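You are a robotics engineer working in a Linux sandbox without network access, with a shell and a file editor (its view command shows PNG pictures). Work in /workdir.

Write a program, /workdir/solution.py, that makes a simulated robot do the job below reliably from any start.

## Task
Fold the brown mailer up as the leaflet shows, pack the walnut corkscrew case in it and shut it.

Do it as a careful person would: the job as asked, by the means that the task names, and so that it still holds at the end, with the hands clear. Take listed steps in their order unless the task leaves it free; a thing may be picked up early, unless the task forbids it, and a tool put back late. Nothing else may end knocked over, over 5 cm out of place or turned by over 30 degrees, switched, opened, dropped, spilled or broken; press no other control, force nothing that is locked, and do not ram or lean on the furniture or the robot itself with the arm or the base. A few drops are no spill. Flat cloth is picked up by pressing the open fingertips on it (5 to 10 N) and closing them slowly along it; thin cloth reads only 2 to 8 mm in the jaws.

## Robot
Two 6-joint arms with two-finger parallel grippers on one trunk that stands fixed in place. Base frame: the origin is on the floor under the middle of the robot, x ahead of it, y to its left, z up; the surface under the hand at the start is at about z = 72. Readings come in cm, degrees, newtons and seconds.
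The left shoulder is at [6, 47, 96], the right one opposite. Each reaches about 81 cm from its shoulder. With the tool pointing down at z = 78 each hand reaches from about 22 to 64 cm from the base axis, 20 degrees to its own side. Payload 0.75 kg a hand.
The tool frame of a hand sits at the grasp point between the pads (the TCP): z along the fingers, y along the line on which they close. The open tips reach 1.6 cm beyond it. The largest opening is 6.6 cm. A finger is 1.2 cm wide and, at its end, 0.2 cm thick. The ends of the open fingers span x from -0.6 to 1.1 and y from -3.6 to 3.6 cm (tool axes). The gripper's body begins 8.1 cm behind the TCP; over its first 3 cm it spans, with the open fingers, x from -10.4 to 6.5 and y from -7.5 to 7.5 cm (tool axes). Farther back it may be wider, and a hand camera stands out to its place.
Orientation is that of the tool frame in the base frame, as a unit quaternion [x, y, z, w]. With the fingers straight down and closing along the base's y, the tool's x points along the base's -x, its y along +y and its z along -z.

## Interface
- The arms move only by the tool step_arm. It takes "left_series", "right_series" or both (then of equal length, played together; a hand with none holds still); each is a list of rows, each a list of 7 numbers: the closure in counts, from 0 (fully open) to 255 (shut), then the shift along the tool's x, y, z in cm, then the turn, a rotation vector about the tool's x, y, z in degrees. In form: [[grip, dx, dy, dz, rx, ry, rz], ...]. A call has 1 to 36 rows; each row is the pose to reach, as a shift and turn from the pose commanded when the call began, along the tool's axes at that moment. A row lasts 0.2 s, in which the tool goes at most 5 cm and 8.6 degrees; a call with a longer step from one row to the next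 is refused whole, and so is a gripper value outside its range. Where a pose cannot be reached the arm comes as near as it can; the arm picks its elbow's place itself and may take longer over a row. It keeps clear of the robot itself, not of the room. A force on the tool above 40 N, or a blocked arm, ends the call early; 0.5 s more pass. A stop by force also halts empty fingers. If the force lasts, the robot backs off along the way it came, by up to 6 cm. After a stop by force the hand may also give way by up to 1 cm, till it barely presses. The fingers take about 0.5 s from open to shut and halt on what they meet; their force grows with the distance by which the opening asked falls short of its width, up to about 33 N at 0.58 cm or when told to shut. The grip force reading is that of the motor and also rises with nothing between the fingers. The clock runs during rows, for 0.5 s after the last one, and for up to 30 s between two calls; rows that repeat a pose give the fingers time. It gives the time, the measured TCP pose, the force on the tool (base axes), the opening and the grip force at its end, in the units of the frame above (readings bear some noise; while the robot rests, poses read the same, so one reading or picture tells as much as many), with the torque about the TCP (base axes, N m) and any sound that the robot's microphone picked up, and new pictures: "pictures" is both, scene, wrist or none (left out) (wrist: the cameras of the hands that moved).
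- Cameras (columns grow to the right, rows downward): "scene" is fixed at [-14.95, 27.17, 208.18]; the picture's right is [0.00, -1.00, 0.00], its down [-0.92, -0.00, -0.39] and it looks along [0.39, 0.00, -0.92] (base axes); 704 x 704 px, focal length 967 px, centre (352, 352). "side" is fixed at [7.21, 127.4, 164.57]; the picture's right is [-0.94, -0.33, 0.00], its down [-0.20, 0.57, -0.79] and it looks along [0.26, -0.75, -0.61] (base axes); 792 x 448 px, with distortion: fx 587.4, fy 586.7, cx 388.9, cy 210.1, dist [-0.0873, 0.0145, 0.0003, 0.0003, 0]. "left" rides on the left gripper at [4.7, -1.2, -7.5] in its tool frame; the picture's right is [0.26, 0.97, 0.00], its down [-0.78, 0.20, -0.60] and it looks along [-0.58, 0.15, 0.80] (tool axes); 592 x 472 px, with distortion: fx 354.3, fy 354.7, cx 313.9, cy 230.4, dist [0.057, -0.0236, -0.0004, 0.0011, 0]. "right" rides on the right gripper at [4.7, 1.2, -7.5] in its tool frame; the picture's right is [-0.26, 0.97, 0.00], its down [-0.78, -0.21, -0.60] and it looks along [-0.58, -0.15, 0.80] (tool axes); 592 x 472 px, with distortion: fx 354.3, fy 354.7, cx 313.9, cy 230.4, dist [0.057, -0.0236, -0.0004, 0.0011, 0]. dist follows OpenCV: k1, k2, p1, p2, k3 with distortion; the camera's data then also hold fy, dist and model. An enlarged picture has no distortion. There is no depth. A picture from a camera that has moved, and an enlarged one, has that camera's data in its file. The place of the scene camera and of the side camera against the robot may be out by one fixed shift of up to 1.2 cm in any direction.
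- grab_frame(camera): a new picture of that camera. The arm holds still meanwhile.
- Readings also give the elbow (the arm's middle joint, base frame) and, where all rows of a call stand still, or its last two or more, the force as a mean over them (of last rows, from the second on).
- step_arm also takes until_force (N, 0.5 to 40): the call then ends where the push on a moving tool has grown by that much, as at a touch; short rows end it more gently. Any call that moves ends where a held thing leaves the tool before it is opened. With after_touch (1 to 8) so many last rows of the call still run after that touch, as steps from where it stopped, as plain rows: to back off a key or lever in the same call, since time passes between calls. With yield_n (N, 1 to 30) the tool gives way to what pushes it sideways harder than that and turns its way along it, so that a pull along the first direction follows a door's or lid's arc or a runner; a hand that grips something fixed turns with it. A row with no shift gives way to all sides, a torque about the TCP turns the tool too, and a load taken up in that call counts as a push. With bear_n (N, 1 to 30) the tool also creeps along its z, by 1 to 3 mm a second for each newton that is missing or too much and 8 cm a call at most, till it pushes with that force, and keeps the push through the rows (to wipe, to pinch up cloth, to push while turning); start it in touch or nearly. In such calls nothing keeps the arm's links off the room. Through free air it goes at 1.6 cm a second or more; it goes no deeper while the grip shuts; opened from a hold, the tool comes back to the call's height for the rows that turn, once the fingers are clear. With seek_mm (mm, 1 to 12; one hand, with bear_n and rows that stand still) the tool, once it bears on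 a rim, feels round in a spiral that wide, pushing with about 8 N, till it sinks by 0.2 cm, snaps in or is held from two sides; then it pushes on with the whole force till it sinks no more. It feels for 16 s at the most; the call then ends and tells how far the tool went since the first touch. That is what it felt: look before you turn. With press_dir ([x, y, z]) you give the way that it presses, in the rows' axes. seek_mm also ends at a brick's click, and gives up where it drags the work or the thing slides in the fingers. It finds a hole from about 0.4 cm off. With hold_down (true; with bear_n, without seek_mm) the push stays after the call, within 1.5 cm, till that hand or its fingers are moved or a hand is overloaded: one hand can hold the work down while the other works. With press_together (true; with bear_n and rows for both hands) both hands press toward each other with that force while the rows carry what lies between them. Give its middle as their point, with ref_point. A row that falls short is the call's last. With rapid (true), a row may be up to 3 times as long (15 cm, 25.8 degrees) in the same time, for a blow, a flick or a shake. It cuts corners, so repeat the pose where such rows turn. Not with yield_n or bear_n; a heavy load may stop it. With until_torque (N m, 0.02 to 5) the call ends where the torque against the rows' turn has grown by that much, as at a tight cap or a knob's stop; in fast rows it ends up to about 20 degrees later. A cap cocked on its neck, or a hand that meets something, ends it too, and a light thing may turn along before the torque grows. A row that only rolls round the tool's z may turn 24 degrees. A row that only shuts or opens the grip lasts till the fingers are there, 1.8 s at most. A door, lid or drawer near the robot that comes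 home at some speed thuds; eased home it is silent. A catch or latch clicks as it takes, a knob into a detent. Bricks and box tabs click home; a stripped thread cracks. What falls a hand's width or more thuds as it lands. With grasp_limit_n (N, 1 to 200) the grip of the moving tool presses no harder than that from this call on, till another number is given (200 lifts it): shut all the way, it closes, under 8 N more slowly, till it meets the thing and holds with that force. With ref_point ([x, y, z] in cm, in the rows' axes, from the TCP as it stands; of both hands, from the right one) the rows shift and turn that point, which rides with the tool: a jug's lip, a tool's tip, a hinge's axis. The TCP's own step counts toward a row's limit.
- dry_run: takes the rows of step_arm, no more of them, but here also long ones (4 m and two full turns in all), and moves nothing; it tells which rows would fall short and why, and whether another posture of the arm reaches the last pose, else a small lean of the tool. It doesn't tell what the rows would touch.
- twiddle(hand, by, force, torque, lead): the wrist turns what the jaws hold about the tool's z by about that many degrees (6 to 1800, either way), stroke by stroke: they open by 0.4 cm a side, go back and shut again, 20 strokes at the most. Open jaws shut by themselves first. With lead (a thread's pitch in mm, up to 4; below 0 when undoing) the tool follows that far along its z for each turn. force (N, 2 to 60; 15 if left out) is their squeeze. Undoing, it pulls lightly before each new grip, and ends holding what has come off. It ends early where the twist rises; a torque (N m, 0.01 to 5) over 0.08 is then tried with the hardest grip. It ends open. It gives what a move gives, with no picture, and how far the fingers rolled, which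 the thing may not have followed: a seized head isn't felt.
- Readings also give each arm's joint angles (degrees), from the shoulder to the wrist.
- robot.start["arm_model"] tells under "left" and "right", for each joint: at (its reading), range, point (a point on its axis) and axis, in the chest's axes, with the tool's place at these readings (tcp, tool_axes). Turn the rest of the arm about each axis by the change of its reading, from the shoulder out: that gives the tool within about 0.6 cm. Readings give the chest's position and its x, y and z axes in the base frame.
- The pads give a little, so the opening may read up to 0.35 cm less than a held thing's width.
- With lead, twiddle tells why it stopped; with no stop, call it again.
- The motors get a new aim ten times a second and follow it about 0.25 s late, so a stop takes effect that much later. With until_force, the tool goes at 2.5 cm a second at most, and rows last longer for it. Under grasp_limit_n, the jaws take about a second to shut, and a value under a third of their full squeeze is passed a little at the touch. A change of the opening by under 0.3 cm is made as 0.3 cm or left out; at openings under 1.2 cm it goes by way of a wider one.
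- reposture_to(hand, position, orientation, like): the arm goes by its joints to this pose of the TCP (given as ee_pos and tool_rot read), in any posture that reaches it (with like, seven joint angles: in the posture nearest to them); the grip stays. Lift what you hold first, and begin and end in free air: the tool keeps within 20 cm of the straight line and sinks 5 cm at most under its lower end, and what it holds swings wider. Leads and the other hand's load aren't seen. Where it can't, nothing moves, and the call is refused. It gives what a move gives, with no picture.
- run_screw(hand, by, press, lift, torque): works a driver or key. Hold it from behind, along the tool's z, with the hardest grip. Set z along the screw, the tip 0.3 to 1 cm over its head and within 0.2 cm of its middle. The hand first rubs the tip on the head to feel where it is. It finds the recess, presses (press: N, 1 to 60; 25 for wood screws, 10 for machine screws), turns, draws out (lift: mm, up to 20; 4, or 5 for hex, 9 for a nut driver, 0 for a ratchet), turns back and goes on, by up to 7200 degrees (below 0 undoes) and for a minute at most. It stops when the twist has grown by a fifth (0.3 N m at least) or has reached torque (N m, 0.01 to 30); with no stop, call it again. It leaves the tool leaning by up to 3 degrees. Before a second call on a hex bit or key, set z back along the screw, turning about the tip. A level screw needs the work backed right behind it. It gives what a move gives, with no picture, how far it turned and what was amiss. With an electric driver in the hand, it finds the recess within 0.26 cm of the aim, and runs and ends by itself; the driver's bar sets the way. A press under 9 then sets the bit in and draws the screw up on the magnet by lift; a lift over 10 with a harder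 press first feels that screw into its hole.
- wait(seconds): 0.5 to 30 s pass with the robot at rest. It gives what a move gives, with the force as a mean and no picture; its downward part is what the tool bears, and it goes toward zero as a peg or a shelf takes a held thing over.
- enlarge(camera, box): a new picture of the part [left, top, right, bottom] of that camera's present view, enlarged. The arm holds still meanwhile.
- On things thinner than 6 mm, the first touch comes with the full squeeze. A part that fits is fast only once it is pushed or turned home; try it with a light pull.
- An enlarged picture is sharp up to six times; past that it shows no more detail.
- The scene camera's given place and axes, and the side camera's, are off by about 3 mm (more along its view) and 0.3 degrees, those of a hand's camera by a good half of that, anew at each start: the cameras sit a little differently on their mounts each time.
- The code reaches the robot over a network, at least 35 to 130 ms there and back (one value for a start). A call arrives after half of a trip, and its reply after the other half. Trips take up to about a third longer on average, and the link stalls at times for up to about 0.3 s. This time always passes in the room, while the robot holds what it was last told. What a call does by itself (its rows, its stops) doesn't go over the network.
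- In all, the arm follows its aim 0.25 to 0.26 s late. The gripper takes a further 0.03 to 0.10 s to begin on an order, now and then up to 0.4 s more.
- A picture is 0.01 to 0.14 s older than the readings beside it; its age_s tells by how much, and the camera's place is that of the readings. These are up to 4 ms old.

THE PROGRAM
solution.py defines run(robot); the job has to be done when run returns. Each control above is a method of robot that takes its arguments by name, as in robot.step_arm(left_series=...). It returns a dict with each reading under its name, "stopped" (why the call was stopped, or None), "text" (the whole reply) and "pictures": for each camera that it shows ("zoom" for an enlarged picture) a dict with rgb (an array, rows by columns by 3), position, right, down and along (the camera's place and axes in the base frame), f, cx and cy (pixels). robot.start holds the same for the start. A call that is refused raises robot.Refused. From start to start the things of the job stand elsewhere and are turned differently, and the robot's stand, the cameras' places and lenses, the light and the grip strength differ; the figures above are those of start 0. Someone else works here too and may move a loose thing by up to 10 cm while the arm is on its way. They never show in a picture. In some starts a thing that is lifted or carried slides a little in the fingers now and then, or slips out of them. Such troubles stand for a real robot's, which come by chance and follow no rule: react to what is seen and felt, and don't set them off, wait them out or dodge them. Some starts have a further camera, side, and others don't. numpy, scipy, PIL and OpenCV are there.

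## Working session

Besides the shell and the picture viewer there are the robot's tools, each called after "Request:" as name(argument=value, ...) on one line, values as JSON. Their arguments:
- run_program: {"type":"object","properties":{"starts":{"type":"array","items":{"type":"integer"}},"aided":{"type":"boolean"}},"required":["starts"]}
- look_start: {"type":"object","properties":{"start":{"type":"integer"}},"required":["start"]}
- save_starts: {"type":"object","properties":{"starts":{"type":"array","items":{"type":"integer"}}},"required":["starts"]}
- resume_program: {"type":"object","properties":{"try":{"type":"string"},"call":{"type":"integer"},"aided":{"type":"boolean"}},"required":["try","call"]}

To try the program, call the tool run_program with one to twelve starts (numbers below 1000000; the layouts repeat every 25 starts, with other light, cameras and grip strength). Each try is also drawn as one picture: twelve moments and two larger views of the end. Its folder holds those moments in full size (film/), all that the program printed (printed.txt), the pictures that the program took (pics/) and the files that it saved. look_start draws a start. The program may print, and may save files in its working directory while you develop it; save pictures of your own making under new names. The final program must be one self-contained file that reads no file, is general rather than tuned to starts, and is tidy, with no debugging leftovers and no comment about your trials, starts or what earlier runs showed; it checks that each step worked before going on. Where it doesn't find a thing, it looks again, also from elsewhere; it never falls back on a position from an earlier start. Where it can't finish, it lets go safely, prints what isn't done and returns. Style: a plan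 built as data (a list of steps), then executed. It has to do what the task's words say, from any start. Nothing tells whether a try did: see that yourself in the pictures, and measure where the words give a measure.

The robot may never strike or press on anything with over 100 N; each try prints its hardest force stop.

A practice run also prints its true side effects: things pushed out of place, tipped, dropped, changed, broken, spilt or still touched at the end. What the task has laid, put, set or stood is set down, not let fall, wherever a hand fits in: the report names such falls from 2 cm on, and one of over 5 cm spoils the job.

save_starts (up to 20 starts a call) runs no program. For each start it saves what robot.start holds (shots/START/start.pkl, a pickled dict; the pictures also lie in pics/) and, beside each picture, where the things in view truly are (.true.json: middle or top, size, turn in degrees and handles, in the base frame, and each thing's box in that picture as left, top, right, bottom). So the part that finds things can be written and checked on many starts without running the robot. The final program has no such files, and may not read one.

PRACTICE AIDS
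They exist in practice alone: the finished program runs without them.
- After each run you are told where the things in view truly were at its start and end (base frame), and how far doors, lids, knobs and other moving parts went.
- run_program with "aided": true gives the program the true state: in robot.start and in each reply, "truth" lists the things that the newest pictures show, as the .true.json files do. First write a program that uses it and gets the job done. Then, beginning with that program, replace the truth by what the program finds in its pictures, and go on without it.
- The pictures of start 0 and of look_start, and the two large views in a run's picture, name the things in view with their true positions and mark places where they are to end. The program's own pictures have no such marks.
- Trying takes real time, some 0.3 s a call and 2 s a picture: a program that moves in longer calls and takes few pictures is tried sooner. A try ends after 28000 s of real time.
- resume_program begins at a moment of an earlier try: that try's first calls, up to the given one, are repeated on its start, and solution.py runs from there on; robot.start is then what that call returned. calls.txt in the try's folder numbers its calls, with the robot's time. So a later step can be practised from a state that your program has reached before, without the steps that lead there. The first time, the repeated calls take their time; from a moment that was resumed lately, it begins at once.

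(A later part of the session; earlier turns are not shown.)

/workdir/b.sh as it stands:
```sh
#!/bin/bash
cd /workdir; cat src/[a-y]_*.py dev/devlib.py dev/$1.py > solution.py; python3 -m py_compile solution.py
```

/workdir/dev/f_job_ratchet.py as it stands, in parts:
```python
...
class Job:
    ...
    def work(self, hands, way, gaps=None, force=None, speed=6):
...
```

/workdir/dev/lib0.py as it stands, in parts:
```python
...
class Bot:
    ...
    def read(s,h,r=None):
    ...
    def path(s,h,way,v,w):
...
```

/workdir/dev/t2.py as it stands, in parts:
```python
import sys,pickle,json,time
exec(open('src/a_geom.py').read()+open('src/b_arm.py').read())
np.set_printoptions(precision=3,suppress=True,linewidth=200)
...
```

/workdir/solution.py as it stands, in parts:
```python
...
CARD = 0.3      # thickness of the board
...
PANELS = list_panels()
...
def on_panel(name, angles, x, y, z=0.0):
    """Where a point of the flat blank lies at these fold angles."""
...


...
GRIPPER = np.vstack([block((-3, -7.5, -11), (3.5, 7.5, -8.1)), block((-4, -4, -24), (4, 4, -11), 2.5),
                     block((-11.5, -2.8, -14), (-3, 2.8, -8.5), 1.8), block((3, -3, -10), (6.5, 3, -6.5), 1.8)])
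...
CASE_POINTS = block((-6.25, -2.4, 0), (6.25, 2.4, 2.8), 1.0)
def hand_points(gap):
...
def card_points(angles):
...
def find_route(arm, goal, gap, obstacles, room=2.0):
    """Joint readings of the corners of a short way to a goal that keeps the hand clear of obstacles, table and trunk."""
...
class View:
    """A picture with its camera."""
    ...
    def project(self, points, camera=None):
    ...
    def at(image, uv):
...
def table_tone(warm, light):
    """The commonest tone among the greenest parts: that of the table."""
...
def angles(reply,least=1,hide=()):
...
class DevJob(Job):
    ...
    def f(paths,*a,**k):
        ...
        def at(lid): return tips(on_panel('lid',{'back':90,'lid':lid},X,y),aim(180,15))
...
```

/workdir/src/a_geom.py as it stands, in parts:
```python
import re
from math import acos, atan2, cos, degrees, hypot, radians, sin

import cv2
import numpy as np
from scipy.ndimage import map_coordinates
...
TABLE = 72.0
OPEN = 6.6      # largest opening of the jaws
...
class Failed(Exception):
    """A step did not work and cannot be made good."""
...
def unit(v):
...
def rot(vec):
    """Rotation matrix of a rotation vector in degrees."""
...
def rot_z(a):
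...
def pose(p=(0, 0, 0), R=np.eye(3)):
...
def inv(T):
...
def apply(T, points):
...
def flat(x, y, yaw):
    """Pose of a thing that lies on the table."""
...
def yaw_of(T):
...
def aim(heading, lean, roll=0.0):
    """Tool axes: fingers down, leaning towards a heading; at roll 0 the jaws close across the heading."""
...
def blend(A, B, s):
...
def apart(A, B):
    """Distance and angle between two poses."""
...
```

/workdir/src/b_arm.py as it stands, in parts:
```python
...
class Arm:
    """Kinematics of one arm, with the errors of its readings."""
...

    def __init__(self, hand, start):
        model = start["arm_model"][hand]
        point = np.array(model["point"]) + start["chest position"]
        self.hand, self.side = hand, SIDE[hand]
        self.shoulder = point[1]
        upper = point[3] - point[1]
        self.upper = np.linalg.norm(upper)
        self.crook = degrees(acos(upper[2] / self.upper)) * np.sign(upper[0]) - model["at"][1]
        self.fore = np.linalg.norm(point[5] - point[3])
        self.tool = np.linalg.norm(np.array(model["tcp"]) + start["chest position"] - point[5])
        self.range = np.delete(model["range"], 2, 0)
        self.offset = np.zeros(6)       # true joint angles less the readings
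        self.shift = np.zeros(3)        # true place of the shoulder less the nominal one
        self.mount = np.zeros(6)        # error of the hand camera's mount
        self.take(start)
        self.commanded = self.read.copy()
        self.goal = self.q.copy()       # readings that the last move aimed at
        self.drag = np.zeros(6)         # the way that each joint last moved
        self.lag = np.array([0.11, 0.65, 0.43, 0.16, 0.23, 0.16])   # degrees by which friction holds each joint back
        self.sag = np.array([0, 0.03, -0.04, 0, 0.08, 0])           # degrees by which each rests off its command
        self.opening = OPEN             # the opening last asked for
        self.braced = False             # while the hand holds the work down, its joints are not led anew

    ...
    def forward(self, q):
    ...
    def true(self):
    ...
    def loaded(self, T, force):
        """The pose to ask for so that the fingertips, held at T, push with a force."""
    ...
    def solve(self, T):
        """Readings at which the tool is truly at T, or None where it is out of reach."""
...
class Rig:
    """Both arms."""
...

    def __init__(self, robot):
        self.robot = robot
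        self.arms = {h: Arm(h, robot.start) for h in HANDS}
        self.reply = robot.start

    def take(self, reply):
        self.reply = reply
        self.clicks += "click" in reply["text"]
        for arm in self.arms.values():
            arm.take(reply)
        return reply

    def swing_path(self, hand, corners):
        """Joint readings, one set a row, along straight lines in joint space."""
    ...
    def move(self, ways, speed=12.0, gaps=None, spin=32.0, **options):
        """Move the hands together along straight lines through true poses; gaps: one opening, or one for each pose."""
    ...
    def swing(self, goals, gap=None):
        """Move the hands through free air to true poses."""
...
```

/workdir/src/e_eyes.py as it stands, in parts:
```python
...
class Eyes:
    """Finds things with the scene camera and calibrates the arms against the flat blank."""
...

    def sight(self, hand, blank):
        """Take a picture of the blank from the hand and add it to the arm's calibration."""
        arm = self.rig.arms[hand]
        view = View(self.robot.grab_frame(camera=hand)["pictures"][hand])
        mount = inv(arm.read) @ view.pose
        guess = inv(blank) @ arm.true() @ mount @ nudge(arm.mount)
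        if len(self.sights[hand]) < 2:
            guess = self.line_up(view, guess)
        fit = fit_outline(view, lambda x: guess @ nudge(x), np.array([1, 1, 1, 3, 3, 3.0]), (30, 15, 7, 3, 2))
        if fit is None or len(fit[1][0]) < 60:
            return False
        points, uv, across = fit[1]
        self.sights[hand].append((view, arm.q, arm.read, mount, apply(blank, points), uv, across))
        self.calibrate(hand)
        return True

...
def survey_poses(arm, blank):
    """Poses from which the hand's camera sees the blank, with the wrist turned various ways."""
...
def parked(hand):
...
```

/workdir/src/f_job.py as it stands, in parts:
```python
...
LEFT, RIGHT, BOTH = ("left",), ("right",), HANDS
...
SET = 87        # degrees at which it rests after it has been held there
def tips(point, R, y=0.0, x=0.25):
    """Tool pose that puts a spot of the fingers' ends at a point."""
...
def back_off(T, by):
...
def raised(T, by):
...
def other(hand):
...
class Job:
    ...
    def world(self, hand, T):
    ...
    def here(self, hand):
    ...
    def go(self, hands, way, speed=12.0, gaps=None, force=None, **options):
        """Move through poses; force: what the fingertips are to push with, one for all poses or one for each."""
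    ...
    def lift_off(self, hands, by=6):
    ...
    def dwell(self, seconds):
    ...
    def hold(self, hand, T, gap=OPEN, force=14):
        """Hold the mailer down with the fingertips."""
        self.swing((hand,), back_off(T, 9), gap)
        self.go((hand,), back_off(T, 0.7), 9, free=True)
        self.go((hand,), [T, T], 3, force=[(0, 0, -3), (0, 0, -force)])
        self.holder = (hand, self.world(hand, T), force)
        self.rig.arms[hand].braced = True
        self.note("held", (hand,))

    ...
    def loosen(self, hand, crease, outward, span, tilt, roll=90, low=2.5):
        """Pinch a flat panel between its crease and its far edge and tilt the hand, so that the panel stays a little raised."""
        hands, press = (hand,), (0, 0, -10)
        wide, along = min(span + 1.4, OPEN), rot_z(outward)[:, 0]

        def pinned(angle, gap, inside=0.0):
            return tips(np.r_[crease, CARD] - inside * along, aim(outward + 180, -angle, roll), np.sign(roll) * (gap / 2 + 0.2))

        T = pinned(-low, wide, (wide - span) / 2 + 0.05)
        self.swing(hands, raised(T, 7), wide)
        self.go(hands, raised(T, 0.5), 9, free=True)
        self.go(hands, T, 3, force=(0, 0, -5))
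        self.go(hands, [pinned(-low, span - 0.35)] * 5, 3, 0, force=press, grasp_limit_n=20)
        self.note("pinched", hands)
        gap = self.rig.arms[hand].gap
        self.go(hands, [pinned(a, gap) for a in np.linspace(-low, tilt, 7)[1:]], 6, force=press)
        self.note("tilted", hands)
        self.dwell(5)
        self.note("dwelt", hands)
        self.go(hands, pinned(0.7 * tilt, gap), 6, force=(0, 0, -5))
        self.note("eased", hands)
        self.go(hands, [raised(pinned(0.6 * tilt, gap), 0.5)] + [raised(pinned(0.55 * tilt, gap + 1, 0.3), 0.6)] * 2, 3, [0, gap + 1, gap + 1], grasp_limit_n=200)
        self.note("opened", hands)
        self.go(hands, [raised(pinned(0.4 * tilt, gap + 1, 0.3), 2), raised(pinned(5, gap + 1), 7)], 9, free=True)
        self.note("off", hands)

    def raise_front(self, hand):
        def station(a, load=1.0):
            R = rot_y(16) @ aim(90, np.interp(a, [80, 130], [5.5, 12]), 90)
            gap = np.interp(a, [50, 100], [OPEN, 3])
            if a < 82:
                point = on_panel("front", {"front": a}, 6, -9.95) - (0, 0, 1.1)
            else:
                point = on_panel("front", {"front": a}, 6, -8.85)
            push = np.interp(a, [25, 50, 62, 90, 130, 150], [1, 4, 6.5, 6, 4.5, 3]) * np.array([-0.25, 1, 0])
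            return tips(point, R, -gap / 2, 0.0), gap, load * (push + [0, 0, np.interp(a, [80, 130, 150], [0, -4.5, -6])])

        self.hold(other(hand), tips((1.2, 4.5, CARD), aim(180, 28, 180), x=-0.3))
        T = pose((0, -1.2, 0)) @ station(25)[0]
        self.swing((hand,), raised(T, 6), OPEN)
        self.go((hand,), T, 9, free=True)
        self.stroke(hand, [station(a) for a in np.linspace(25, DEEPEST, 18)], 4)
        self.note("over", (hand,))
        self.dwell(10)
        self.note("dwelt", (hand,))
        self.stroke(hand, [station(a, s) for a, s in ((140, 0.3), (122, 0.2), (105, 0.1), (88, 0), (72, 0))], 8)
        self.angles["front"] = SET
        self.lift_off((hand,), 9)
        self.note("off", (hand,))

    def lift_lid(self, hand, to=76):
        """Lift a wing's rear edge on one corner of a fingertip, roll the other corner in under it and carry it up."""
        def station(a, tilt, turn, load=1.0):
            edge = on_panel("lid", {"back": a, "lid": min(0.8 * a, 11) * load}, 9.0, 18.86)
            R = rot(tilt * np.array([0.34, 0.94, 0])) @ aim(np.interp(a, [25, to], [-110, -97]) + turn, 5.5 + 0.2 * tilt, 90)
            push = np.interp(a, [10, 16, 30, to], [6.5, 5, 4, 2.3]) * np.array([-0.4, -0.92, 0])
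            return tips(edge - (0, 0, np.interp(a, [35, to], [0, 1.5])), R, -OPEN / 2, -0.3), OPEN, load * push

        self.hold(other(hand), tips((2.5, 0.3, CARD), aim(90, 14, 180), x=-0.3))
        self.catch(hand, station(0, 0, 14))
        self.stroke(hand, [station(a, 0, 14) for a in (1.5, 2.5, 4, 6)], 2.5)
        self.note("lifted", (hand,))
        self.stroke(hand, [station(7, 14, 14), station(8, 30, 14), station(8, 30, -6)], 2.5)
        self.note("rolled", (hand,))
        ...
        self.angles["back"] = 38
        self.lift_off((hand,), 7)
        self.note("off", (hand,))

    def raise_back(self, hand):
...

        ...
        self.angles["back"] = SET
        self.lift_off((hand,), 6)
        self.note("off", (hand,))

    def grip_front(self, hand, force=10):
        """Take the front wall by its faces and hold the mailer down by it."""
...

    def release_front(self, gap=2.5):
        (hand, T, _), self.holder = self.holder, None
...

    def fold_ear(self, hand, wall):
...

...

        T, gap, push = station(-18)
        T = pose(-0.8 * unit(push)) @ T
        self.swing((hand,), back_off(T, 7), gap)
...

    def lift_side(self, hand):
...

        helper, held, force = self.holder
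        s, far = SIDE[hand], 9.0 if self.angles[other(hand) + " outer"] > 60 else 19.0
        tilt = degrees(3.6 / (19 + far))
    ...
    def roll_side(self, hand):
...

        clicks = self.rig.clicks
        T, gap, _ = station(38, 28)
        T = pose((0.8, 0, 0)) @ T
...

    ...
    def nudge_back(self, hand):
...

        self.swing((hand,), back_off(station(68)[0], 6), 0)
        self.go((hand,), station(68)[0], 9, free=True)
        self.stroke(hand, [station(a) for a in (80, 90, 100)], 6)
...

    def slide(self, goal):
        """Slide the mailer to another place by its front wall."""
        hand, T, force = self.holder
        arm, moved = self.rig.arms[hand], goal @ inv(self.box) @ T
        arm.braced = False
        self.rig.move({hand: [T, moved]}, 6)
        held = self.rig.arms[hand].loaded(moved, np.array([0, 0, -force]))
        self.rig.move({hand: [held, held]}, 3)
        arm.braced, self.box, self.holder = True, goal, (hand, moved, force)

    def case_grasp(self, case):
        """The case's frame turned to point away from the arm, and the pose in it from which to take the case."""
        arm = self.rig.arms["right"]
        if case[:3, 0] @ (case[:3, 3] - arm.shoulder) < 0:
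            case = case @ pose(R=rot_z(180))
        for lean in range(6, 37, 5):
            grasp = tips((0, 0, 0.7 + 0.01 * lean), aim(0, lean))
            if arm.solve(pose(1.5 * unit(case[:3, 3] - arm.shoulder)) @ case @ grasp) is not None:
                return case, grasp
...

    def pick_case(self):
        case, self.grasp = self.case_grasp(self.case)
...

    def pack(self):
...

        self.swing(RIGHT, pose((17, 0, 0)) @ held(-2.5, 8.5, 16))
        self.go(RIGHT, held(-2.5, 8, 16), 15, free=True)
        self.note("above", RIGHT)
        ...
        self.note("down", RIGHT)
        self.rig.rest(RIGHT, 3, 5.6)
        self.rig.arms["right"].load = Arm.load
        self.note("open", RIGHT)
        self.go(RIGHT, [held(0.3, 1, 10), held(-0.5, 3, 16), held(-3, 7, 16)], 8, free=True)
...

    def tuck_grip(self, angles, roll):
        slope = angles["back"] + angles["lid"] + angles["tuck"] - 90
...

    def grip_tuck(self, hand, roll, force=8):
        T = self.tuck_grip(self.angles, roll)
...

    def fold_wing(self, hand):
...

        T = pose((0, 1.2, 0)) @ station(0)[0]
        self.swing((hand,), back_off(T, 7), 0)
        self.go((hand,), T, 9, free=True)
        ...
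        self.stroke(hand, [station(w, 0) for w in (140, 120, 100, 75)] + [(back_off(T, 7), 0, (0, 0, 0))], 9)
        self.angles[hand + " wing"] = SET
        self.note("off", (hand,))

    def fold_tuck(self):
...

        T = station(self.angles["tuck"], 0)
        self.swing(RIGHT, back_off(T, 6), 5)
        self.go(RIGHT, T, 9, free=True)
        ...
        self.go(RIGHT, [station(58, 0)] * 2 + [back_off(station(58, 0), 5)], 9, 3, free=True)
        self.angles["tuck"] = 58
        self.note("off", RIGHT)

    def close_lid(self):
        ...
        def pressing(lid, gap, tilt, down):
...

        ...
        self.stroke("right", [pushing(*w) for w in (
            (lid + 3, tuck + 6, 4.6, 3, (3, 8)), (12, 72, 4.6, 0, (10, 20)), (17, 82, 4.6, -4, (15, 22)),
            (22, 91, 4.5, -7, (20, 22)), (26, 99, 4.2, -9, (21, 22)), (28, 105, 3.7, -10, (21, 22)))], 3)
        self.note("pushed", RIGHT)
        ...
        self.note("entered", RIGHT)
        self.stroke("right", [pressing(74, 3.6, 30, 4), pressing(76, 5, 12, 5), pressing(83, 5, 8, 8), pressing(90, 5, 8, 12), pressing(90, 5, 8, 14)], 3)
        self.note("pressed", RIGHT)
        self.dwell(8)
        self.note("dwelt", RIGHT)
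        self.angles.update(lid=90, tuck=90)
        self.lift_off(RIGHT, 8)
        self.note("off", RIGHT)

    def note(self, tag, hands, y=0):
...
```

```bash
cd /workdir && df -h . | tail -1 && cp src/f_job.py dev/f_job_059.py && python3 - <<'E'
import re
s=open('src/f_job.py').read()
def cut(name):
    global s
    m=re.search(r'\n    def '+name+r'\(.*?(?=\n    def |\n\n\n|\Z)',s,re.S); assert m,name
    s=s[:m.start()]+'\n@@'+name+'@@'+s[m.end():]
def put(name,text):
    global s
    cut(name); s=s.replace('@@'+name+'@@',text.strip('\n')+'\n' if text else '',1)
    s=s.replace('\n\n\n    def','\n\n    def')

put('__init__','''
    def __init__(self, robot):
        self.rig = Rig(robot)
        self.eyes = Eyes(self.rig)
        self.box = self.case = None     # poses of the mailer and the case
        self.angles = {name: 0.0 for name in PANELS}
        self.edge = None                # y of the table's right edge
        self.holder = None
        self.surveyed = {}              # where the blank lay when each arm was calibrated
        self.felt = set()               # the hands that have felt the table's height
''')
put('travel','''
    def obstacles(self, hand):
        """Points of what a hand has to keep clear of."""
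        rest = self.rig.arms[other(hand)]
        things = [apply(self.box, card_points(self.angles)), apply(rest.true(), hand_points(rest.gap))]
        if not len(self.rig.arms[hand].load):
            things.append(apply(self.case, CASE_POINTS))
        return np.vstack(things)

    def travel(self, hand, T, gap=None):
        """Go through free air to a pose in the base frame."""
        arm = self.rig.arms[hand]
        corners = find_route(arm, arm.reach(T), max(arm.opening, gap or 0), self.obstacles(hand))
        return self.rig.play({hand: self.rig.swing_path(hand, corners)}, gap, free=True)
''')
put('park','''
    def park(self):
        """Take the hands out of the camera's way, but for one that holds the mailer."""
        for hand, arm in self.rig.arms.items():
            if not arm.braced and apart(arm.true(), parked(hand))[0] > 3:
                self.travel(hand, parked(hand))
''')
put('poke','''
    def survey(self, hand):
        """Calibrate an arm by what its camera sees of the flat blank."""
        blank = self.box
        self.eyes.forget(hand)
        for T in survey_poses(self.rig.arms[hand], blank):
            self.rig.swing({hand: T})
            self.eyes.sight(hand, blank)
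        if len(self.eyes.sights[hand]) >= 3:
            self.surveyed[hand] = blank
        self.park()
        self.look()
        if np.any(np.array(apart(blank, self.box)) > (0.3, 1)):
            self.surveyed.pop(hand, None)

    def feel(self, hand):
        """Correct the arm's height by touching the blank."""
        self.hold(hand, tips((2, 0, CARD), aim(180, 25, 180), x=-0.3), force=12)
        self.rig.arms[hand].shift[2] -= np.clip(apply(self.here(hand), (-0.3, 0, 1.6))[2] - CARD + 0.05, -0.5, 0.5)
        self.felt.add(hand)
        self.let_go()
''')
put('drag','''
    def drag(self, goal):
        """Slide the flat blank to a pose under the open fingertips of one hand."""
        far, turn = apart(self.box, goal)
        poses = [blend(self.box, goal, s) for s in np.linspace(0, 1, 3 + 2 * int(max(far, turn / 4) / 4))]
        heading = -yaw_of(poses[len(poses) // 2])

        def strain(option):
            hand, T = option
            spots = np.array([apply(B, T[:3, 3]) for B in poses])
            reach = np.linalg.norm((spots - self.rig.arms[hand].shoulder)[:, :2], axis=1).max()
            return max(reach - 50, 0) + max(31 - spots[:, 0].min(), 0) + 0.1 * np.linalg.norm(T[:2, 3])

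        spots = [(x, y) for x in (-4, 0, 4) for y in (0, 3, 7, 14)] + [(-12, 0), (12, 0)]
        hand, T = min(((h, tips((*p, CARD), aim(heading, 0))) for h in HANDS for p in spots), key=strain)
        arm, press = self.rig.arms[hand], np.array([0, 0, -9.0])
        self.travel(hand, raised(self.box @ T, 6), OPEN)
        self.rig.move({hand: raised(self.box @ T, 0.7)}, 9, free=True)
        self.rig.move({hand: [arm.loaded(B @ T, press) for B in poses[:1] + poses]}, 6)
        behind = pose(((goal @ T)[:3, 3] - arm.true()[:3, 3]) * [1, 1, 0])
        self.rig.move({hand: behind @ arm.loaded(goal @ T, press)}, 3)
        self.note("dragged", (hand,))
        self.rig.move({hand: [raised(arm.true(), z) for z in (-0.2, 1, 6)]}, 7)
        self.box = goal
''')
put('let_go','''
    def let_go(self):
        """End the hold on the mailer, if there is one."""
        if self.holder:
            (hand, T, _), self.holder = self.holder, None
            self.rig.arms[hand].braced = False
            if self.rig.arms[hand].opening > 1:
                self.lift_off((hand,), 9)
            else:
                gap = 2.5 if T[2, 3] < TABLE + 10 else 4
                self.rig.move({hand: [T, T, T, raised(T, 6)]}, 9, [0, gap, gap, gap], free=True)
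''')
put('release_front','')
put('grip_front','''
    def grip(self, hand, T, above, gap, force):
        """Take a standing panel by its faces and hold the mailer down by it."""
        if self.holder and self.holder[0] == hand and np.all(np.array(apart(self.holder[1], self.world(hand, T))) < (2.5, 12)):
            return
        self.let_go()
        self.park()
        self.swing((hand,), above, gap)
        self.go((hand,), T, 9, free=True)
        self.rig.rest((hand,), 4, 0)
        self.go((hand,), [T, T], 3, force=[(0, 0, -3), (0, 0, -force)])
        self.holder = (hand, self.world(hand, T), force)
        self.rig.arms[hand].braced = True
        self.note("gripped", (hand,))

    def grip_front(self, hand):
        T = tips((4.0, -5.15, 2.7), aim(180, 42))
        if self.angles[hand + " outer"] > 60:
            T = tips((4.3, -5.15, 2.7), aim(180, 29, 180))
        self.grip(hand, T, raised(T, 5), 3, 10)
''')
put('slide','''
    def slide(self, goal):
        """Slide the mailer to another place by its front wall."""
        self.grip_front(self.holder[0] if self.holder else "right" if max(self.box[1, 3], goal[1, 3]) < 9 else "left")
        hand, T, force = self.holder
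        arm, moved = self.rig.arms[hand], goal @ inv(self.box) @ T
        arm.braced = False
        self.rig.move({hand: [T, moved]}, 6)
        held = self.rig.arms[hand].loaded(moved, np.array([0, 0, -force]))
        self.rig.move({hand: [held, held]}, 3)
        arm.braced, self.box, self.holder = True, goal, (hand, moved, force)

    def bring(self, goal):
        (self.drag if self.angles["front"] < 70 else self.slide)(goal)

    def stands_at(self, place):
        return np.all(np.array(apart(self.box, place)) < (1.8, 5))
''')
put('case_grasp','''
    def taken_ground(self, place):
        """Places on the table that the mailer and the right hand need for the work."""
        card = card_points(self.angles)[::3]
        swept = [apply(blend(self.box, place, s), card)[:, :2] for s in np.linspace(0, 1, 8)]
        return cKDTree(np.vstack(swept + [np.mgrid[20:47, -32:0].reshape(2, -1).T]))

    @staticmethod
    def room(ground, case):
        return ground.query(apply(case, CASE_POINTS[CASE_POINTS[:, 2] == 0])[:, :2])[0].min()

    def case_clear(self, place):
        return self.room(self.taken_ground(place), self.case) > 1.0

    def case_spots(self, place):
        """Places on the table at which the case is out of the way, the best first."""
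        ground, shoulder = self.taken_ground(place), self.rig.arms["right"].shoulder
        spots = [flat(x, y, yaw) for x in range(54, 63) for y in np.arange(max(self.edge + 3.8, -20), -4) for yaw in (0, 20)]
        return sorted(spots, key=lambda T: 0.1 * np.linalg.norm(T[:3, 3] - shoulder) - min(self.room(ground, T), 3))

    def in_reach(self, T):
        arm = self.rig.arms["right"]
        return arm.solve(pose(1.2 * unit(T[:3, 3] - arm.shoulder)) @ T) is not None

    def case_grasps(self):
        """The case's frame turned to point away from the arm, and the poses in it from which it can be taken."""
        case, card = self.case, cKDTree(apply(self.box, card_points(self.angles)))
        if case[:3, 0] @ (case[:3, 3] - self.rig.arms["right"].shoulder) < 0:
            case = case @ pose(R=rot_z(180))
        grasps = [tips((0, 0, 0.7 + 0.01 * lean), aim(0, lean)) for lean in range(6, 37, 5)]
        return case, [G for G in grasps if self.in_reach(case @ G) and card.query(apply(case @ G, GRIPPER))[0].min() > 1]

    def pull_case(self, spot):
        """Draw the case to a place under the fingertips, which lean no more than the reach needs."""
        def poke(point):
            ray = (point - arm.shoulder) * [1, 1, 0]
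            lean = degrees(np.arcsin(np.clip((np.linalg.norm(ray) - 55) / 21.6, 0.1, 0.8)))
            return tips(point, aim(degrees(atan2(ray[1], ray[0])), lean), x=0.8)

        arm, top = self.rig.arms["right"], np.array([0, 0, CASE[2]])
        way = [poke(p + top) for p in np.linspace(self.case[:3, 3], spot[:3, 3], 8)]
        self.travel("right", raised(way[0], 4), 0)
        self.check_case()
        self.rig.move({"right": raised(way[0], 0.6)}, 8, free=True)
        self.rig.move({"right": [arm.loaded(T, np.array([0, 0, -6.0])) for T in way[:1] + way]}, 4)
        self.note("pulled", RIGHT)
        self.rig.move({"right": [raised(arm.true(), z) for z in (-0.2, 1, 5)]}, 7)
        self.case = pose(spot[:3, 3], self.case[:3, :3])

    def check_case(self):
        if not self.eyes.sees_case(self.case):
            raise Failed("the case is no longer where it was seen")
''')
put('pick_case','''
    def take_case(self, case, grasp):
        arm = self.rig.arms["right"]
        self.case, self.grasp = case, grasp
        self.travel("right", raised(case @ grasp, 6), OPEN)
        self.check_case()
        self.rig.move({"right": case @ grasp}, 8, free=True)
        self.rig.rest(RIGHT, 3, 0)
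        self.note("took", RIGHT)
        if abs(arm.gap - CASE[1] + 0.15) > 0.4:
            raise Failed("the jaws did not close on the case")
        arm.load = apply(inv(grasp), CASE_POINTS)
        self.rig.move({"right": raised(case @ grasp, 2.5)}, 8)

    def set_case(self, spot):
        arm, T = self.rig.arms["right"], spot @ self.grasp
        self.travel("right", raised(T, 2.5))
        self.rig.move({"right": [raised(T, 0.4), arm.loaded(T, np.array([0, 0, -3.0]))]}, 5)
        arm.load, self.case = Arm.load, spot
        self.rig.rest(RIGHT, 3, OPEN)
        self.note("set", RIGHT)
        self.rig.move({"right": raised(T, 6)}, 9, free=True)

    def move_case(self, place):
        self.let_go()
        spots, (case, grasps) = self.case_spots(place), self.case_grasps()
        for spot in spots[:12]:
            for grasp in grasps:
                if self.in_reach(spot @ grasp):
                    self.take_case(case, grasp)
                    return self.set_case(spot)
        self.pull_case(spots[0])
''')
s=s.replace('''        self.swing(RIGHT, pose((17, 0, 0)) @ held(-2.5, 8.5, 16))
''','''        self.let_go()
        self.park()
        case, grasps = self.case_grasps()
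        if not grasps:
            return self.pull_case(self.case_spots(self.box)[0])
        self.take_case(case, grasps[0])
        self.swing(RIGHT, pose((17, 0, 0)) @ held(-2.5, 8.5, 16))
''')
s=s.replace('''        self.rig.rest(RIGHT, 3, 5.6)
        self.rig.arms["right"].load = Arm.load
''','''        self.rig.arms["right"].load, self.case = Arm.load, self.box @ pose((0, 0.4, CARD))
        self.rig.rest(RIGHT, 3, 5.6)
''')
put('tuck_grip','')
put('grip_tuck','''
    def grip_tuck(self, hand):
        slope = self.angles["back"] + self.angles["lid"] + self.angles["tuck"] - 90
        T = tips(on_panel("tuck", self.angles, 4, 21.2, CARD / 2), rot((slope, 0, 0)) @ aim(180, 16, 180))
        self.grip(hand, T, back_off(T, 6), 5, 8)
''')
s=s.replace('''        T = pose((0, 1.2, 0)) @ station(0)[0]
''','''        self.grip_tuck(other(hand))
        T = pose((0, 1.2, 0)) @ station(0)[0]
''')
s=s.replace('''        self.angles[hand + " wing"] = SET
''','''        self.angles[hand + " wing"] = 97
        self.park()
        self.let_go()
''')
s=s.replace('''        T, gap, push = station(-18)
''','''        self.grip_front(other(hand))
        T, gap, push = station(-18)
''')
s=s.replace('''        helper, held, force = self.holder
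''','''        self.grip_front(other(hand))
        helper, held, force = self.holder
''')
s=s.replace('''        clicks = self.rig.clicks
''','''        self.grip_front(other(hand))
        clicks = self.rig.clicks
''')
s=s.replace('''        self.swing((hand,), back_off(station(68)[0], 6), 0)
''','''        self.grip_front(other(hand))
        self.swing((hand,), back_off(station(68)[0], 6), 0)
''')
s=s.replace('''        """Hold the mailer down with the fingertips."""
''','''        """Hold the mailer down with the fingertips."""
        self.let_go()
''')
s=s.replace('''        self.lift_off((hand,), 9)
        self.note("off", (hand,))''','''        self.lift_off((hand,), 9)
        self.note("off", (hand,))
        self.let_go()''')
s=s.replace('''        self.lift_off((hand,), 7)
        self.note("off", (hand,))''','''        self.lift_off((hand,), 7)
        self.note("off", (hand,))
        self.let_go()''')
s=s.replace('''        self.lift_off((hand,), 6)
        self.note("off", (hand,))''','''        self.lift_off((hand,), 6)
        self.note("off", (hand,))
        self.let_go()''')
s=s.replace('''        self.go(hands, [raised(pinned(0.4 * tilt, gap + 1, 0.3), 2), raised(pinned(5, gap + 1), 7)], 9, free=True)
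''','''        self.go(hands, [raised(pinned(0.4 * tilt, gap + 1, 0.3), 2), raised(pinned(5, gap + 1), 7)], 9, free=True)
        self.angles["front"] = 25
''')
s=s.replace('''        T = station(self.angles["tuck"], 0)
''','''        self.let_go()
        T = station(self.angles["tuck"], 0)
''')
s=s.replace('self.angles["tuck"] = 58','self.angles["tuck"] = 50')
s=s.replace('''(lid + 3, tuck + 6, 4.6, 3, (3, 8)), (12, 72, 4.6, 0, (10, 20)), (17, 82, 4.6, -4, (15, 22)),
            (22, 91, 4.5, -7, (20, 22)), (26, 99, 4.2, -9, (21, 22)), (28, 105, 3.7, -10, (21, 22)))], 3)''','''(lid + 3, tuck + 6, 4.6, 3, (3, 8)), (12, 72, 4.6, 0, (10, 19)), (17, 82, 4.6, -4, (14, 19)),
            (22, 91, 4.5, -7, (17, 19)), (26, 99, 4.2, -9, (18, 18)), (28, 105, 3.7, -10, (18, 17)))], 3)''')
s=s.replace('''pressing(83, 5, 8, 8), pressing(90, 5, 8, 12), pressing(90, 5, 8, 14)], 3)
        self.note("pressed", RIGHT)
        self.dwell(8)
        self.note("dwelt", RIGHT)
        self.angles.update(lid=90, tuck=90)
        self.lift_off(RIGHT, 8)
        self.note("off", RIGHT)
''','''pressing(83, 5, 8, 8)], 3)
        self.note("pressed", RIGHT)
        self.angles.update(lid=74, tuck=100)
        self.lift_off(RIGHT, 8)
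        self.note("off", RIGHT)

    def press_lid(self):
        """Press the lid home at its front edge."""
        def station(lid):
            return tips(on_panel("lid", {**self.angles, "lid": lid}, 0, 19.2), aim(180, 15))

        self.swing(RIGHT, raised(station(self.angles["lid"]), 4), 0)
        self.go(RIGHT, raised(station(self.angles["lid"]), 0.4), 8, free=True)
        self.go(RIGHT, [station(91)] * 2, 3, force=[(0, 0, -4), (0, 0, -14)])
        self.note("pressed", RIGHT)
        self.dwell(8)
        self.angles.update(lid=90, tuck=90)
        self.go(RIGHT, [station(91), station(87), raised(station(87), 5)], 4)
        self.note("off", RIGHT)

    def packed(self):
        case = inv(self.box) @ self.case
        return np.all(np.abs(apply(case, CASE_POINTS)[:, :2]) < (8.3, 5.3))

    def recover(self):
        """After a mishap: put down what is held, let go and draw both hands back."""
        right = self.rig.arms["right"]
        self.holder = None
        with suppress(Failed):
            if len(right.load) and right.gap > CASE[1] - 0.6:
                self.rig.move({"right": raised(right.true(), 4)}, 6)
                self.set_case(self.case)
        right.load = Arm.load
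        for hand, arm in self.rig.arms.items():
            arm.braced = False
            with suppress(Failed):
                if arm.true()[2, 3] < TABLE + 25:
                    self.rig.withdraw(hand)
        self.park()
        for hand in HANDS:
            self.rig.settle(hand)

    def look(self, *creases):
        pass
''')
open('src/f_job.py','w').write(s)

s=open('src/a_geom.py').read()
s=s.replace('import re\n','import re\nfrom collections import Counter, namedtuple\nfrom contextlib import suppress\nfrom functools import partial\n')
s=s.replace('HANDS = ','CASE = (12.5, 4.8, 2.8)\nHANDS = ',1)
open('src/a_geom.py','w').write(s)

s=open('src/b_arm.py').read()
s=s.rstrip('\n')+'''

    def withdraw(self, hand):
        """From wherever a hand has been stopped, open it a little and draw it back and up."""
        arm = self.arms[hand]
        grip, up = round(255 * (1 - min(arm.gap + 1.5, OPEN) / OPEN)), arm.commanded[2, :3]
        relief = inv(arm.commanded) @ arm.read
        rows = [[grip, *map(float, relief[:3, 3] + s * (up - [0, 0, 1])), 0, 0, 0] for s in (0, 0, 0, 0.3, 0.7, 1.5, 2.5, 3.5, 4.5)]
        self.take(self.robot.step_arm(**{hand + "_series": rows}, grasp_limit_n=200))
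        arm.commanded = arm.read.copy() if self.reply["stopped"] else arm.commanded @ pose(rows[-1][1:4])
        arm.goal, arm.drag, arm.opening = arm.q.copy(), np.zeros(6), OPEN * (1 - grip / 255)

    def settle(self, hand):
        """Make the robot's commanded pose that of the last move again."""
        arm = self.arms[hand]
        turn = Rotation.from_matrix(arm.commanded[:3, :3]).as_quat()
        self.take(self.robot.reposture_to(hand=hand, position=arm.commanded[:3, 3].tolist(), orientation=turn.tolist(),
                                          like=np.insert(arm.goal, 2, 0).tolist()))


'''
open('src/b_arm.py','w').write(s)
s=open('src/e_eyes.py').read()
s=s.replace('''    def sight(self, hand, blank):''','''    def forget(self, hand):
        self.sights[hand] = []

    def sees_case(self, case):
        return True

    def sight(self, hand, blank):''')
open('src/e_eyes.py','w').write(s)
E
cat > src/g_plan.py <<'E'
# ---------------------------------------------------------------- the plan

Step = namedtuple("Step", "name act done creases tries needed", defaults=((), 4, True))


def make_plan(job):
    """The steps in their order; each tells by what was last seen whether it is done."""
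    def folded(**least):
        return lambda: all(job.angles[name.replace("_", " ")] >= angle for name, angle in least.items())

    def fold(name, act, crease, least, *creases):
        return Step(name, act, lambda: job.angles[crease] >= least, (crease, *creases))

    def stage(name, place, steps, clear=True):
        """Steps for which the mailer has to stand at a place, led by those that see to it."""
        def unless_over(check):
            return lambda: all(step.done() for step in steps if step.needed) or check()

        return [Step(f"move the case out of the way of {name}", partial(job.move_case, place),
                     unless_over(lambda: not clear or job.packed() or job.case_clear(place)), tries=5),
                Step(f"set the mailer square for {name}", partial(job.bring, place),
                     unless_over(partial(job.stands_at, place)), tries=8)] + steps

    def calibrated(hand, place=None):
        return lambda: hand in job.surveyed and (place is None or apart(job.surveyed[hand], place)[0] < 9)

    lying = flat(34.5, max(4.5, job.edge + 19.5), -88)
    plan = [Step(f"calibrate the {hand} arm", partial(job.survey, hand), calibrated(hand)) for hand in HANDS]
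    plan += stage("the front and back walls", lying, [
        *[Step(f"calibrate the {hand} arm at the place of work", partial(job.survey, hand), calibrated(hand, lying))
          for hand in HANDS],
        *[Step(f"feel the table with the {hand} hand", partial(job.feel, hand), lambda hand=hand: hand in job.felt)
          for hand in HANDS],
        fold("loosen the front wall", partial(job.loosen, "left", (4.5, -5.15), -90, 4.8, 50), "front", 18),
        fold("raise the front wall", partial(job.raise_front, "left"), "front", 76),
        fold("lift the lid", partial(job.lift_lid, "left"), "back", 24, "lid"),
        fold("raise the back wall", partial(job.raise_back, "left"), "back", 72, "lid")])
    walls = [fold(f"fold in the {hand} {wall} ear", partial(job.fold_ear, hand, wall), f"{hand} {wall} ear", 74)
             for hand in HANDS for wall in ("back", "front")]
    walls.append(Step("set the back wall upright", partial(job.nudge_back, "right"), folded(back=85), tries=1, needed=False))
    for hand in HANDS[::-1]:
        walls += [fold(f"raise the {hand} outer wall", partial(job.lift_side, hand), hand + " outer", 32, hand + " top"),
                  fold(f"roll in the {hand} inner wall", partial(job.roll_side, hand), hand + " inner", 85,
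                       hand + " outer", hand + " top")]
    plan += stage("the ears and side walls", flat(37.5, 3.5, -90), walls + [Step("pack the case", job.pack, job.packed)])
    plan += stage("the lid", flat(40, 2.5, -90), [
        *[fold(f"fold the {hand} wing", partial(job.fold_wing, hand), hand + " wing", 86) for hand in HANDS[::-1]],
        fold("fold the tuck flap", job.fold_tuck, "tuck", 40, "lid"),
        fold("close the lid", job.close_lid, "lid", 66, "tuck")])
    return plan + [fold("press the lid home", job.press_lid, "lid", 87, "tuck")]


def execute(job, plan):
    """Always do the first step that is not done; give back those that are left."""
    tried = Counter()
    while True:
        left = [step for step in plan if not step.done() and (step.needed or tried[step.name] < step.tries)]
        if not left or tried[left[0].name] >= left[0].tries:
            return left
        step = left[0]
        tried[step.name] += 1
        job.begin(step.name)
        try:
            step.act()
            job.park()
        except (Failed, job.rig.robot.Refused) as why:
            print(f"{step.name}: {why}")
            job.recover()
        job.look(*step.creases)


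E
sed -i 's/    def look(self, \*creases):/    def begin(self, name):\n        pass\n\n    def look(self, *creases):/' src/f_job.py
cat > dev/fake2.py <<'E'
"""offline kinematic run of the whole plan: python3 dev/fake2.py [starts] ; env J=jitter, V=1 verbose"""
import sys,pickle,numpy as np,os,json,time
sys.path.insert(0,'/workdir'); os.chdir('/tmp')
import solution as S
from solution import *
EDGE=json.load(open('/workdir/dev/edges.json'))
JIT=float(os.environ.get('J',0)); V=os.environ.get('V')
class Fake:
    Refused=ZeroDivisionError
    def __getattr__(s,n): return lambda **k: dict(time=0,text='click',stopped=None,pictures={},truth=[])
W0=dict(hh=99,plat=99,q5=99,dq=0,body=99,free=99,case=99); W=dict(W0); J=[]; CL=[0]
def least(k,v):
    W[k]=min(W[k],v)
def play(rig,paths,gaps=None,free=False,**o):
    n=max(len(p) for p in paths.values()); gaps=gaps if isinstance(gaps,dict) else dict.fromkeys(paths,gaps); j=J[0]; CL[0]+=n*.2+.7*np.ceil(n/36)
    card=cKDTree(apply(j.box,card_points(j.angles))); case=cKDTree(apply(j.case,CASE_POINTS))
    for i in range(n):
        for h,p in paths.items():
            a=rig.arms[h]; q=p[min(i,len(p)-1)]; W['dq']=max(W['dq'],np.abs(q-a.goal).max()); a.goal=a.q=q; a.read=a.forward(q)
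            if gaps.get(h) is not None:
                a.gap=a.opening=float(np.clip(np.broadcast_to(gaps[h],n)[i],0,6.6))
                if a.gap==0 and apart(a.read,j.case)[0]<3 and 'pull' not in TAG: a.gap=4.65
            P=apply(a.read,hand_points(a.gap)); least('q5',q[4])
            least('plat',np.hypot(np.maximum(P[:,0]-14,0),np.maximum(P[:,2]-87,0)).min())
            if not len(a.load): least('case',case.query(apply(a.read,GRIPPER))[0].min())
            if free: least('free',card.query(apply(a.read,np.vstack([GRIPPER,a.load])))[0].min())
        L,R=[apply(a.read,hand_points(a.gap)) for a in rig.arms.values()]; least('hh',cKDTree(L).query(R)[0].min())
    return True
S.Rig.play=play
def take(s,r): s.clicks+=1; return r
S.Rig.take=take
TAG=['']
LIM=dict(hh=2.5,plat=4,q5=12,body=1,free=1,case=1.5)
def flush():
    bad=[f'{k}={W[k]:.1f}' for k in LIM if W[k]<LIM[k]]+([f"dq={W['dq']:.0f}"] if W['dq']>16 else [])
    if bad or V: print('   ',f'{CL[0]:.0f}s',TAG[0],*bad)
    W.update(W0)
class FJ(Job):
    def begin(s,name): flush(); TAG[:]=[name]
    def survey(s,h):
        for T in survey_poses(s.rig.arms[h],s.box): s.rig.swing({h:T})
        s.surveyed[h]=s.box
    def pull_case(s,*a): TAG.append('pull'); print('    pull'); Job.pull_case(s,*a)
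    def set_case(s,T): print('    case to',T[:2,3].round(1),round(yaw_of(T))); Job.set_case(s,T)
    def check_case(s): pass
    def feel(s,h): z=s.rig.arms[h].shift[2]; Job.feel(s,h); s.rig.arms[h].shift[2]=z
    def nudge_back(s,h): Job.nudge_back(s,h); s.angles['back']=87
    def fold_ear(s,h,w): Job.fold_ear(s,h,w); s.angles['back']=82
    def roll_side(s,h): s.rig.clicks=-9; Job.roll_side(s,h); s.angles['back']=s.angles['front']=90
    def recover(s):
        import traceback; traceback.print_exc(limit=-4); raise SystemExit
    def look(s,*c):
        if JIT and not s.holder and s.stands_at(PL[0]):
            old=s.box; inside=s.packed()
            while True:
                s.box=PL[0]@pose(np.r_[rng.uniform(-1.8,1.8,2),0]*JIT,rot_z(rng.uniform(-5,5)*JIT))
                if s.stands_at(PL[0]): break
            if inside: s.case=s.box@inv(old)@s.case
    def bring(s,g):
        inside=s.packed(); old=s.box; Job.bring(s,g); PL[0]=g
        if inside: s.case=s.box@inv(old)@s.case
for st in map(int,sys.argv[1:]):
    rng=np.random.default_rng(st); f=Fake(); f.start=pickle.load(open(f'/workdir/shots/{st%25}/start.pkl','rb'))
    T=json.load(open(f'/workdir/shots/{st%25}/pics/000_scene.true.json')); T={t['name']:t for t in (T if isinstance(T,list) else T['things'])}
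    j=FJ(f); J[:]=[j]; g=lambda n:flat(*T[n]['centre'][:2],T[n]['yaw']); j.box=g('brown mailer'); j.case=g('walnut corkscrew case'); j.edge=EDGE[st%25]; PL=[j.box]
    print('start',st); t=time.time(); CL[0]=0; TAG[:]=['park']
    j.rig.swing({h:parked(h) for h in HANDS})
    try: left=execute(j,make_plan(j)); flush(); print('    left',[s.name for s in left][:2],f'{CL[0]:.0f}s cpu {time.time()-t:.0f}')
    except SystemExit: print('    FAILED',TAG)
E
cat > /tmp/edge.py <<'E'
import json,pickle,glob,numpy as np,cv2
exec(''.join(open(f).read() for f in sorted(glob.glob('src/[a-d]_*.py'))))
out=[]
for s in range(25):
    v=View(pickle.load(open(f'shots/{s}/start.pkl','rb'))['pictures']['scene'])
    x,y=np.meshgrid(np.arange(30,70,.5),np.arange(10,-40,-.25))
    uv=v.project(np.stack([x,y,np.full_like(x,72.)],-1)); im=cv2.GaussianBlur(v.rgb.astype(np.float32),(0,0),1)+6
    green=np.log(im[...,1]/np.sqrt(im[...,0]*im[...,2])); g=v.at(green,uv); w=v.at(v.warm,uv)
    t=table_tone(w[:80],v.at(v.light,uv)[:80]); tg=np.median(g[:80][abs(w[:80]-t)<.04])
    m=(abs(w-t)<.06)&(g>tg-.05)&v.inside(uv); fr=m.mean(1); k=np.argmax(np.cumsum(fr-.15)); out.append(float(y[k,0])); print(s,y[k,0],round(t,2),round(tg,2),fr[k-6:k+8:2].round(2))
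json.dump(out,open('dev/edges.json','w'))
E
python3 /tmp/edge.py; echo "" > dev/none.py; ./b.sh none; V=1 python3 dev/fake2.py 2
```

```text
/dev/vda        252G  2.3G   79G   3% /
0 -17.75 -0.04 0.13 [0.84 0.84 0.84 0.64 0.   0.   0.  ]
1 -22.75 -0.04 0.14 [1. 1. 1. 1. 0. 0. 0.]
2 -23.25 -0.11 0.13 [0.75 0.75 0.74 0.39 0.   0.   0.  ]
3 -28.75 -0.13 0.13 [0.62 0.61 0.61 0.39 0.   0.   0.  ]
4 -28.0 -0.05 0.11 [0.68 0.69 0.69 0.7  0.   0.   0.  ]
5 -23.0 -0.04 0.1 [0.74 0.86 0.86 0.2  0.   0.   0.  ]
6 -13.0 -0.02 0.13 [0.59 0.59 0.6  0.59 0.   0.   0.  ]
7 -18.25 -0.07 0.1 [0.68 0.79 0.81 0.5  0.   0.   0.  ]
8 -29.0 -0.05 0.12 [0.5  0.52 0.45 0.44 0.01 0.   0.  ]
9 -21.75 -0.07 0.12 [0.81 0.82 0.82 0.16 0.   0.   0.  ]
10 -33.5 -0.03 0.15 [0.85 0.85 0.82 0.18 0.   0.   0.  ]
11 -19.0 -0.03 0.12 [0.74 0.72 0.72 0.7  0.   0.   0.  ]
12 -28.0 -0.01 0.16 [0.25 0.21 0.2  0.19 0.   0.   0.  ]
13 -23.5 -0.1 0.13 [1.  1.  1.  0.6 0.  0.  0. ]
14 -28.5 -0.07 0.13 [0.54 0.52 0.52 0.5  0.   0.   0.  ]
15 -12.25 -0.07 0.1 [1.   1.   1.   0.86 0.   0.   0.  ]
16 -22.75 -0.16 0.13 [0.84 0.82 0.8  0.75 0.   0.   0.  ]
17 -13.5 -0.05 0.11 [0.49 0.41 0.32 0.25 0.   0.   0.  ]
18 -28.0 -0.1 0.13 [0.51 0.45 0.42 0.24 0.   0.   0.  ]
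19 -18.25 -0.12 0.14 [0.45 0.54 0.56 0.55 0.   0.   0.  ]
20 -22.0 -0.03 0.11 [0.76 0.78 0.78 0.78 0.   0.   0.  ]
21 -22.5 -0.12 0.14 [0.79 0.78 0.78 0.48 0.   0.   0.  ]
22 -26.5 -0.05 0.13 [0.39 0.31 0.25 0.18 0.11 0.04 0.  ]
23 -28.25 -0.07 0.11 [1.   1.   1.   0.55 0.   0.   0.  ]
24 -23.0 -0.09 0.13 [1.   1.   1.   0.68 0.   0.   0.  ]
start 2
    2s park
    16s calibrate the left arm
    31s calibrate the right arm
    43s set the mailer square for the front and back walls
    58s feel the table with the left hand
    72s feel the table with the right hand
    93s loosen the front wall
    126s raise the front wall plat=3.9
    168s lift the lid
    202s raise the back wall
    214s set the mailer square for the ears and side walls
    228s fold in the left back ear
    245s fold in the left front ear
    276s fold in the right back ear
    293s fold in the right front ear
    304s set the back wall uprightTraceback (most recent call last):
  File "/workdir/dev/fake2.py", line 68, in <module>
    try: left=execute(j,make_plan(j)); flush(); print('    left',[s.name for s in left][:2],f'{CL[0]:.0f}s cpu {time.time()-t:.0f}')
              ~~~~~~~^^^^^^^^^^^^^^^^
  File "/workdir/solution.py", line 1469, in execute
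    step.act()
    ~~~~~~~~^^
  File "/workdir/solution.py", line 1076, in lift_side
    self.note("tilted", (helper,)); self.snap("tilted", (s * 8, 0, 3), 14)
                                    ^^^^^^^^^
AttributeError: 'FJ' object has no attribute 'snap'
```

```bash
cd /workdir && sed -i 's/; self.snap(.*)$//' src/f_job.py && grep -n "snap" src/f_job.py; ./b.sh none; (python3 dev/fake2.py 0 1 2 3 4 5 6 7 8 9 10 11 12 > /tmp/f1.txt 2>&1 &); python3 dev/fake2.py 13 14 15 16 17 18 19 20 21 22 23 24 > /tmp/f2.txt 2>&1; sleep 20; cat /tmp/f1.txt /tmp/f2.txt | cut -c1-170 | grep -v "^ *\^\|^ *~" | head -150
```

```text
start 0
    case to [ 56. -14.] 0
    140s raise the front wall plat=3.9
    476s pack the case free=0.2
    524s fold the right wing hh=0.4
    552s fold the left wing hh=0.2
    left [] 610s cpu 6
start 1
    case to [ 56. -19.] 0
    140s raise the front wall plat=3.9
    291s fold in the right back ear case=0.1
    476s pack the case free=0.3
    524s fold the right wing hh=0.4
    552s fold the left wing hh=0.2
    left [] 610s cpu 6
start 2
    126s raise the front wall plat=3.9
    460s pack the case free=0.2
    508s fold the right wing hh=0.4
    537s fold the left wing hh=0.2
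    left [] 595s cpu 6
start 3
    case to [ 56. -20.] 0
    139s raise the front wall plat=3.9
    289s fold in the right back ear case=0.1
    475s pack the case free=0.3
    522s fold the right wing hh=0.4
    551s fold the left wing hh=0.2
    left [] 609s cpu 6
start 4
    case to [ 56. -20.] 0
    141s raise the front wall plat=3.9
    292s fold in the right back ear case=0.1
    477s pack the case free=0.3
    525s fold the right wing hh=0.4
    553s fold the left wing hh=0.2
    left [] 611s cpu 6
start 5
    15s calibrate the left arm plat=3.9
    case to [ 56.  -19.2] 0
    169s raise the front wall plat=3.9
    320s fold in the right back ear case=0.1
    505s pack the case free=0.3
    553s fold the right wing hh=0.4
    581s fold the left wing hh=0.2
    left [] 639s cpu 7
start 6
    pull
    168s raise the front wall plat=3.9
    503s pack the case free=0.1
    550s fold the right wing hh=0.4
    579s fold the left wing hh=0.2
    left [] 637s cpu 7
start 7
    case to [ 56.  -14.4] 0
    141s raise the front wall plat=3.9
    291s fold in the right back ear case=1.4
    477s pack the case free=0.2
    524s fold the right wing hh=0.4
    553s fold the left wing hh=0.2
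    left [] 611s cpu 6
start 8
    case to [ 56. -20.] 0
    141s raise the front wall plat=3.9
    291s fold in the right back ear case=0.1
    477s pack the case free=0.3
    524s fold the right wing hh=0.4
    553s fold the left wing hh=0.2
    left [] 611s cpu 6
start 9
    case to [ 56. -18.] 0
    145s raise the front wall plat=3.9
    295s fold in the right back ear case=0.1
    481s pack the case free=0.3
    528s fold the right wing hh=0.4
    557s fold the left wing hh=0.2
    left [] 615s cpu 7
start 10
    155s raise the front wall plat=3.9
    490s pack the case free=0.2
    538s fold the right wing hh=0.4
    566s fold the left wing hh=0.2
    left [] 624s cpu 7
start 11
    case to [ 56.  -15.2] 0
    170s raise the front wall plat=3.9
    320s fold in the right back ear case=0.9
    506s pack the case free=0.3
    554s fold the right wing hh=0.4
    582s fold the left wing hh=0.2
    left [] 640s cpu 7
start 12
    case to [ 56. -20.] 0
    171s raise the front wall plat=3.9
    321s fold in the right back ear case=0.1
    506s pack the case free=0.3
    554s fold the right wing hh=0.4
    582s fold the left wing hh=0.2
    left [] 640s cpu 7
start 13
    pull
    137s raise the front wall plat=3.9
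    471s pack the case free=0.3
    519s fold the right wing hh=0.4
    548s fold the left wing hh=0.2
    left [] 606s cpu 6
start 14
    126s raise the front wall plat=3.9
    277s fold in the right back ear case=0.2
    460s pack the case free=0.3
    508s fold the right wing hh=0.4
    537s fold the left wing hh=0.2
    left [] 595s cpu 6
start 15
    pull
    pull
    pull
    pull
    pull
    left ['move the case out of the way of the front and back walls', 'set the mailer square for the front and back walls'] 90s cpu 1
start 16
    case to [ 56. -19.] 0
    140s raise the front wall plat=3.9
    291s fold in the right back ear case=0.1
    476s pack the case free=0.3
    524s fold the right wing hh=0.4
    552s fold the left wing hh=0.2
    left [] 610s cpu 6
start 17
    pull
    168s raise the front wall plat=3.9
    504s pack the case free=0.2
    551s fold the right wing hh=0.4
    580s fold the left wing hh=0.2
    left [] 638s cpu 7
start 18
    125s raise the front wall plat=3.9
    275s fold in the right back ear case=0.1
    460s pack the case free=0.3
    508s fold the right wing hh=0.4
    537s fold the left wing hh=0.2
    left [] 595s cpu 6
start 19
    154s raise the front wall plat=3.9
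    pull
    502s pack the case free=0.2
    550s fold the right wing hh=0.4
    578s fold the left wing hh=0.2
    left [] 636s cpu 7
start 20
```

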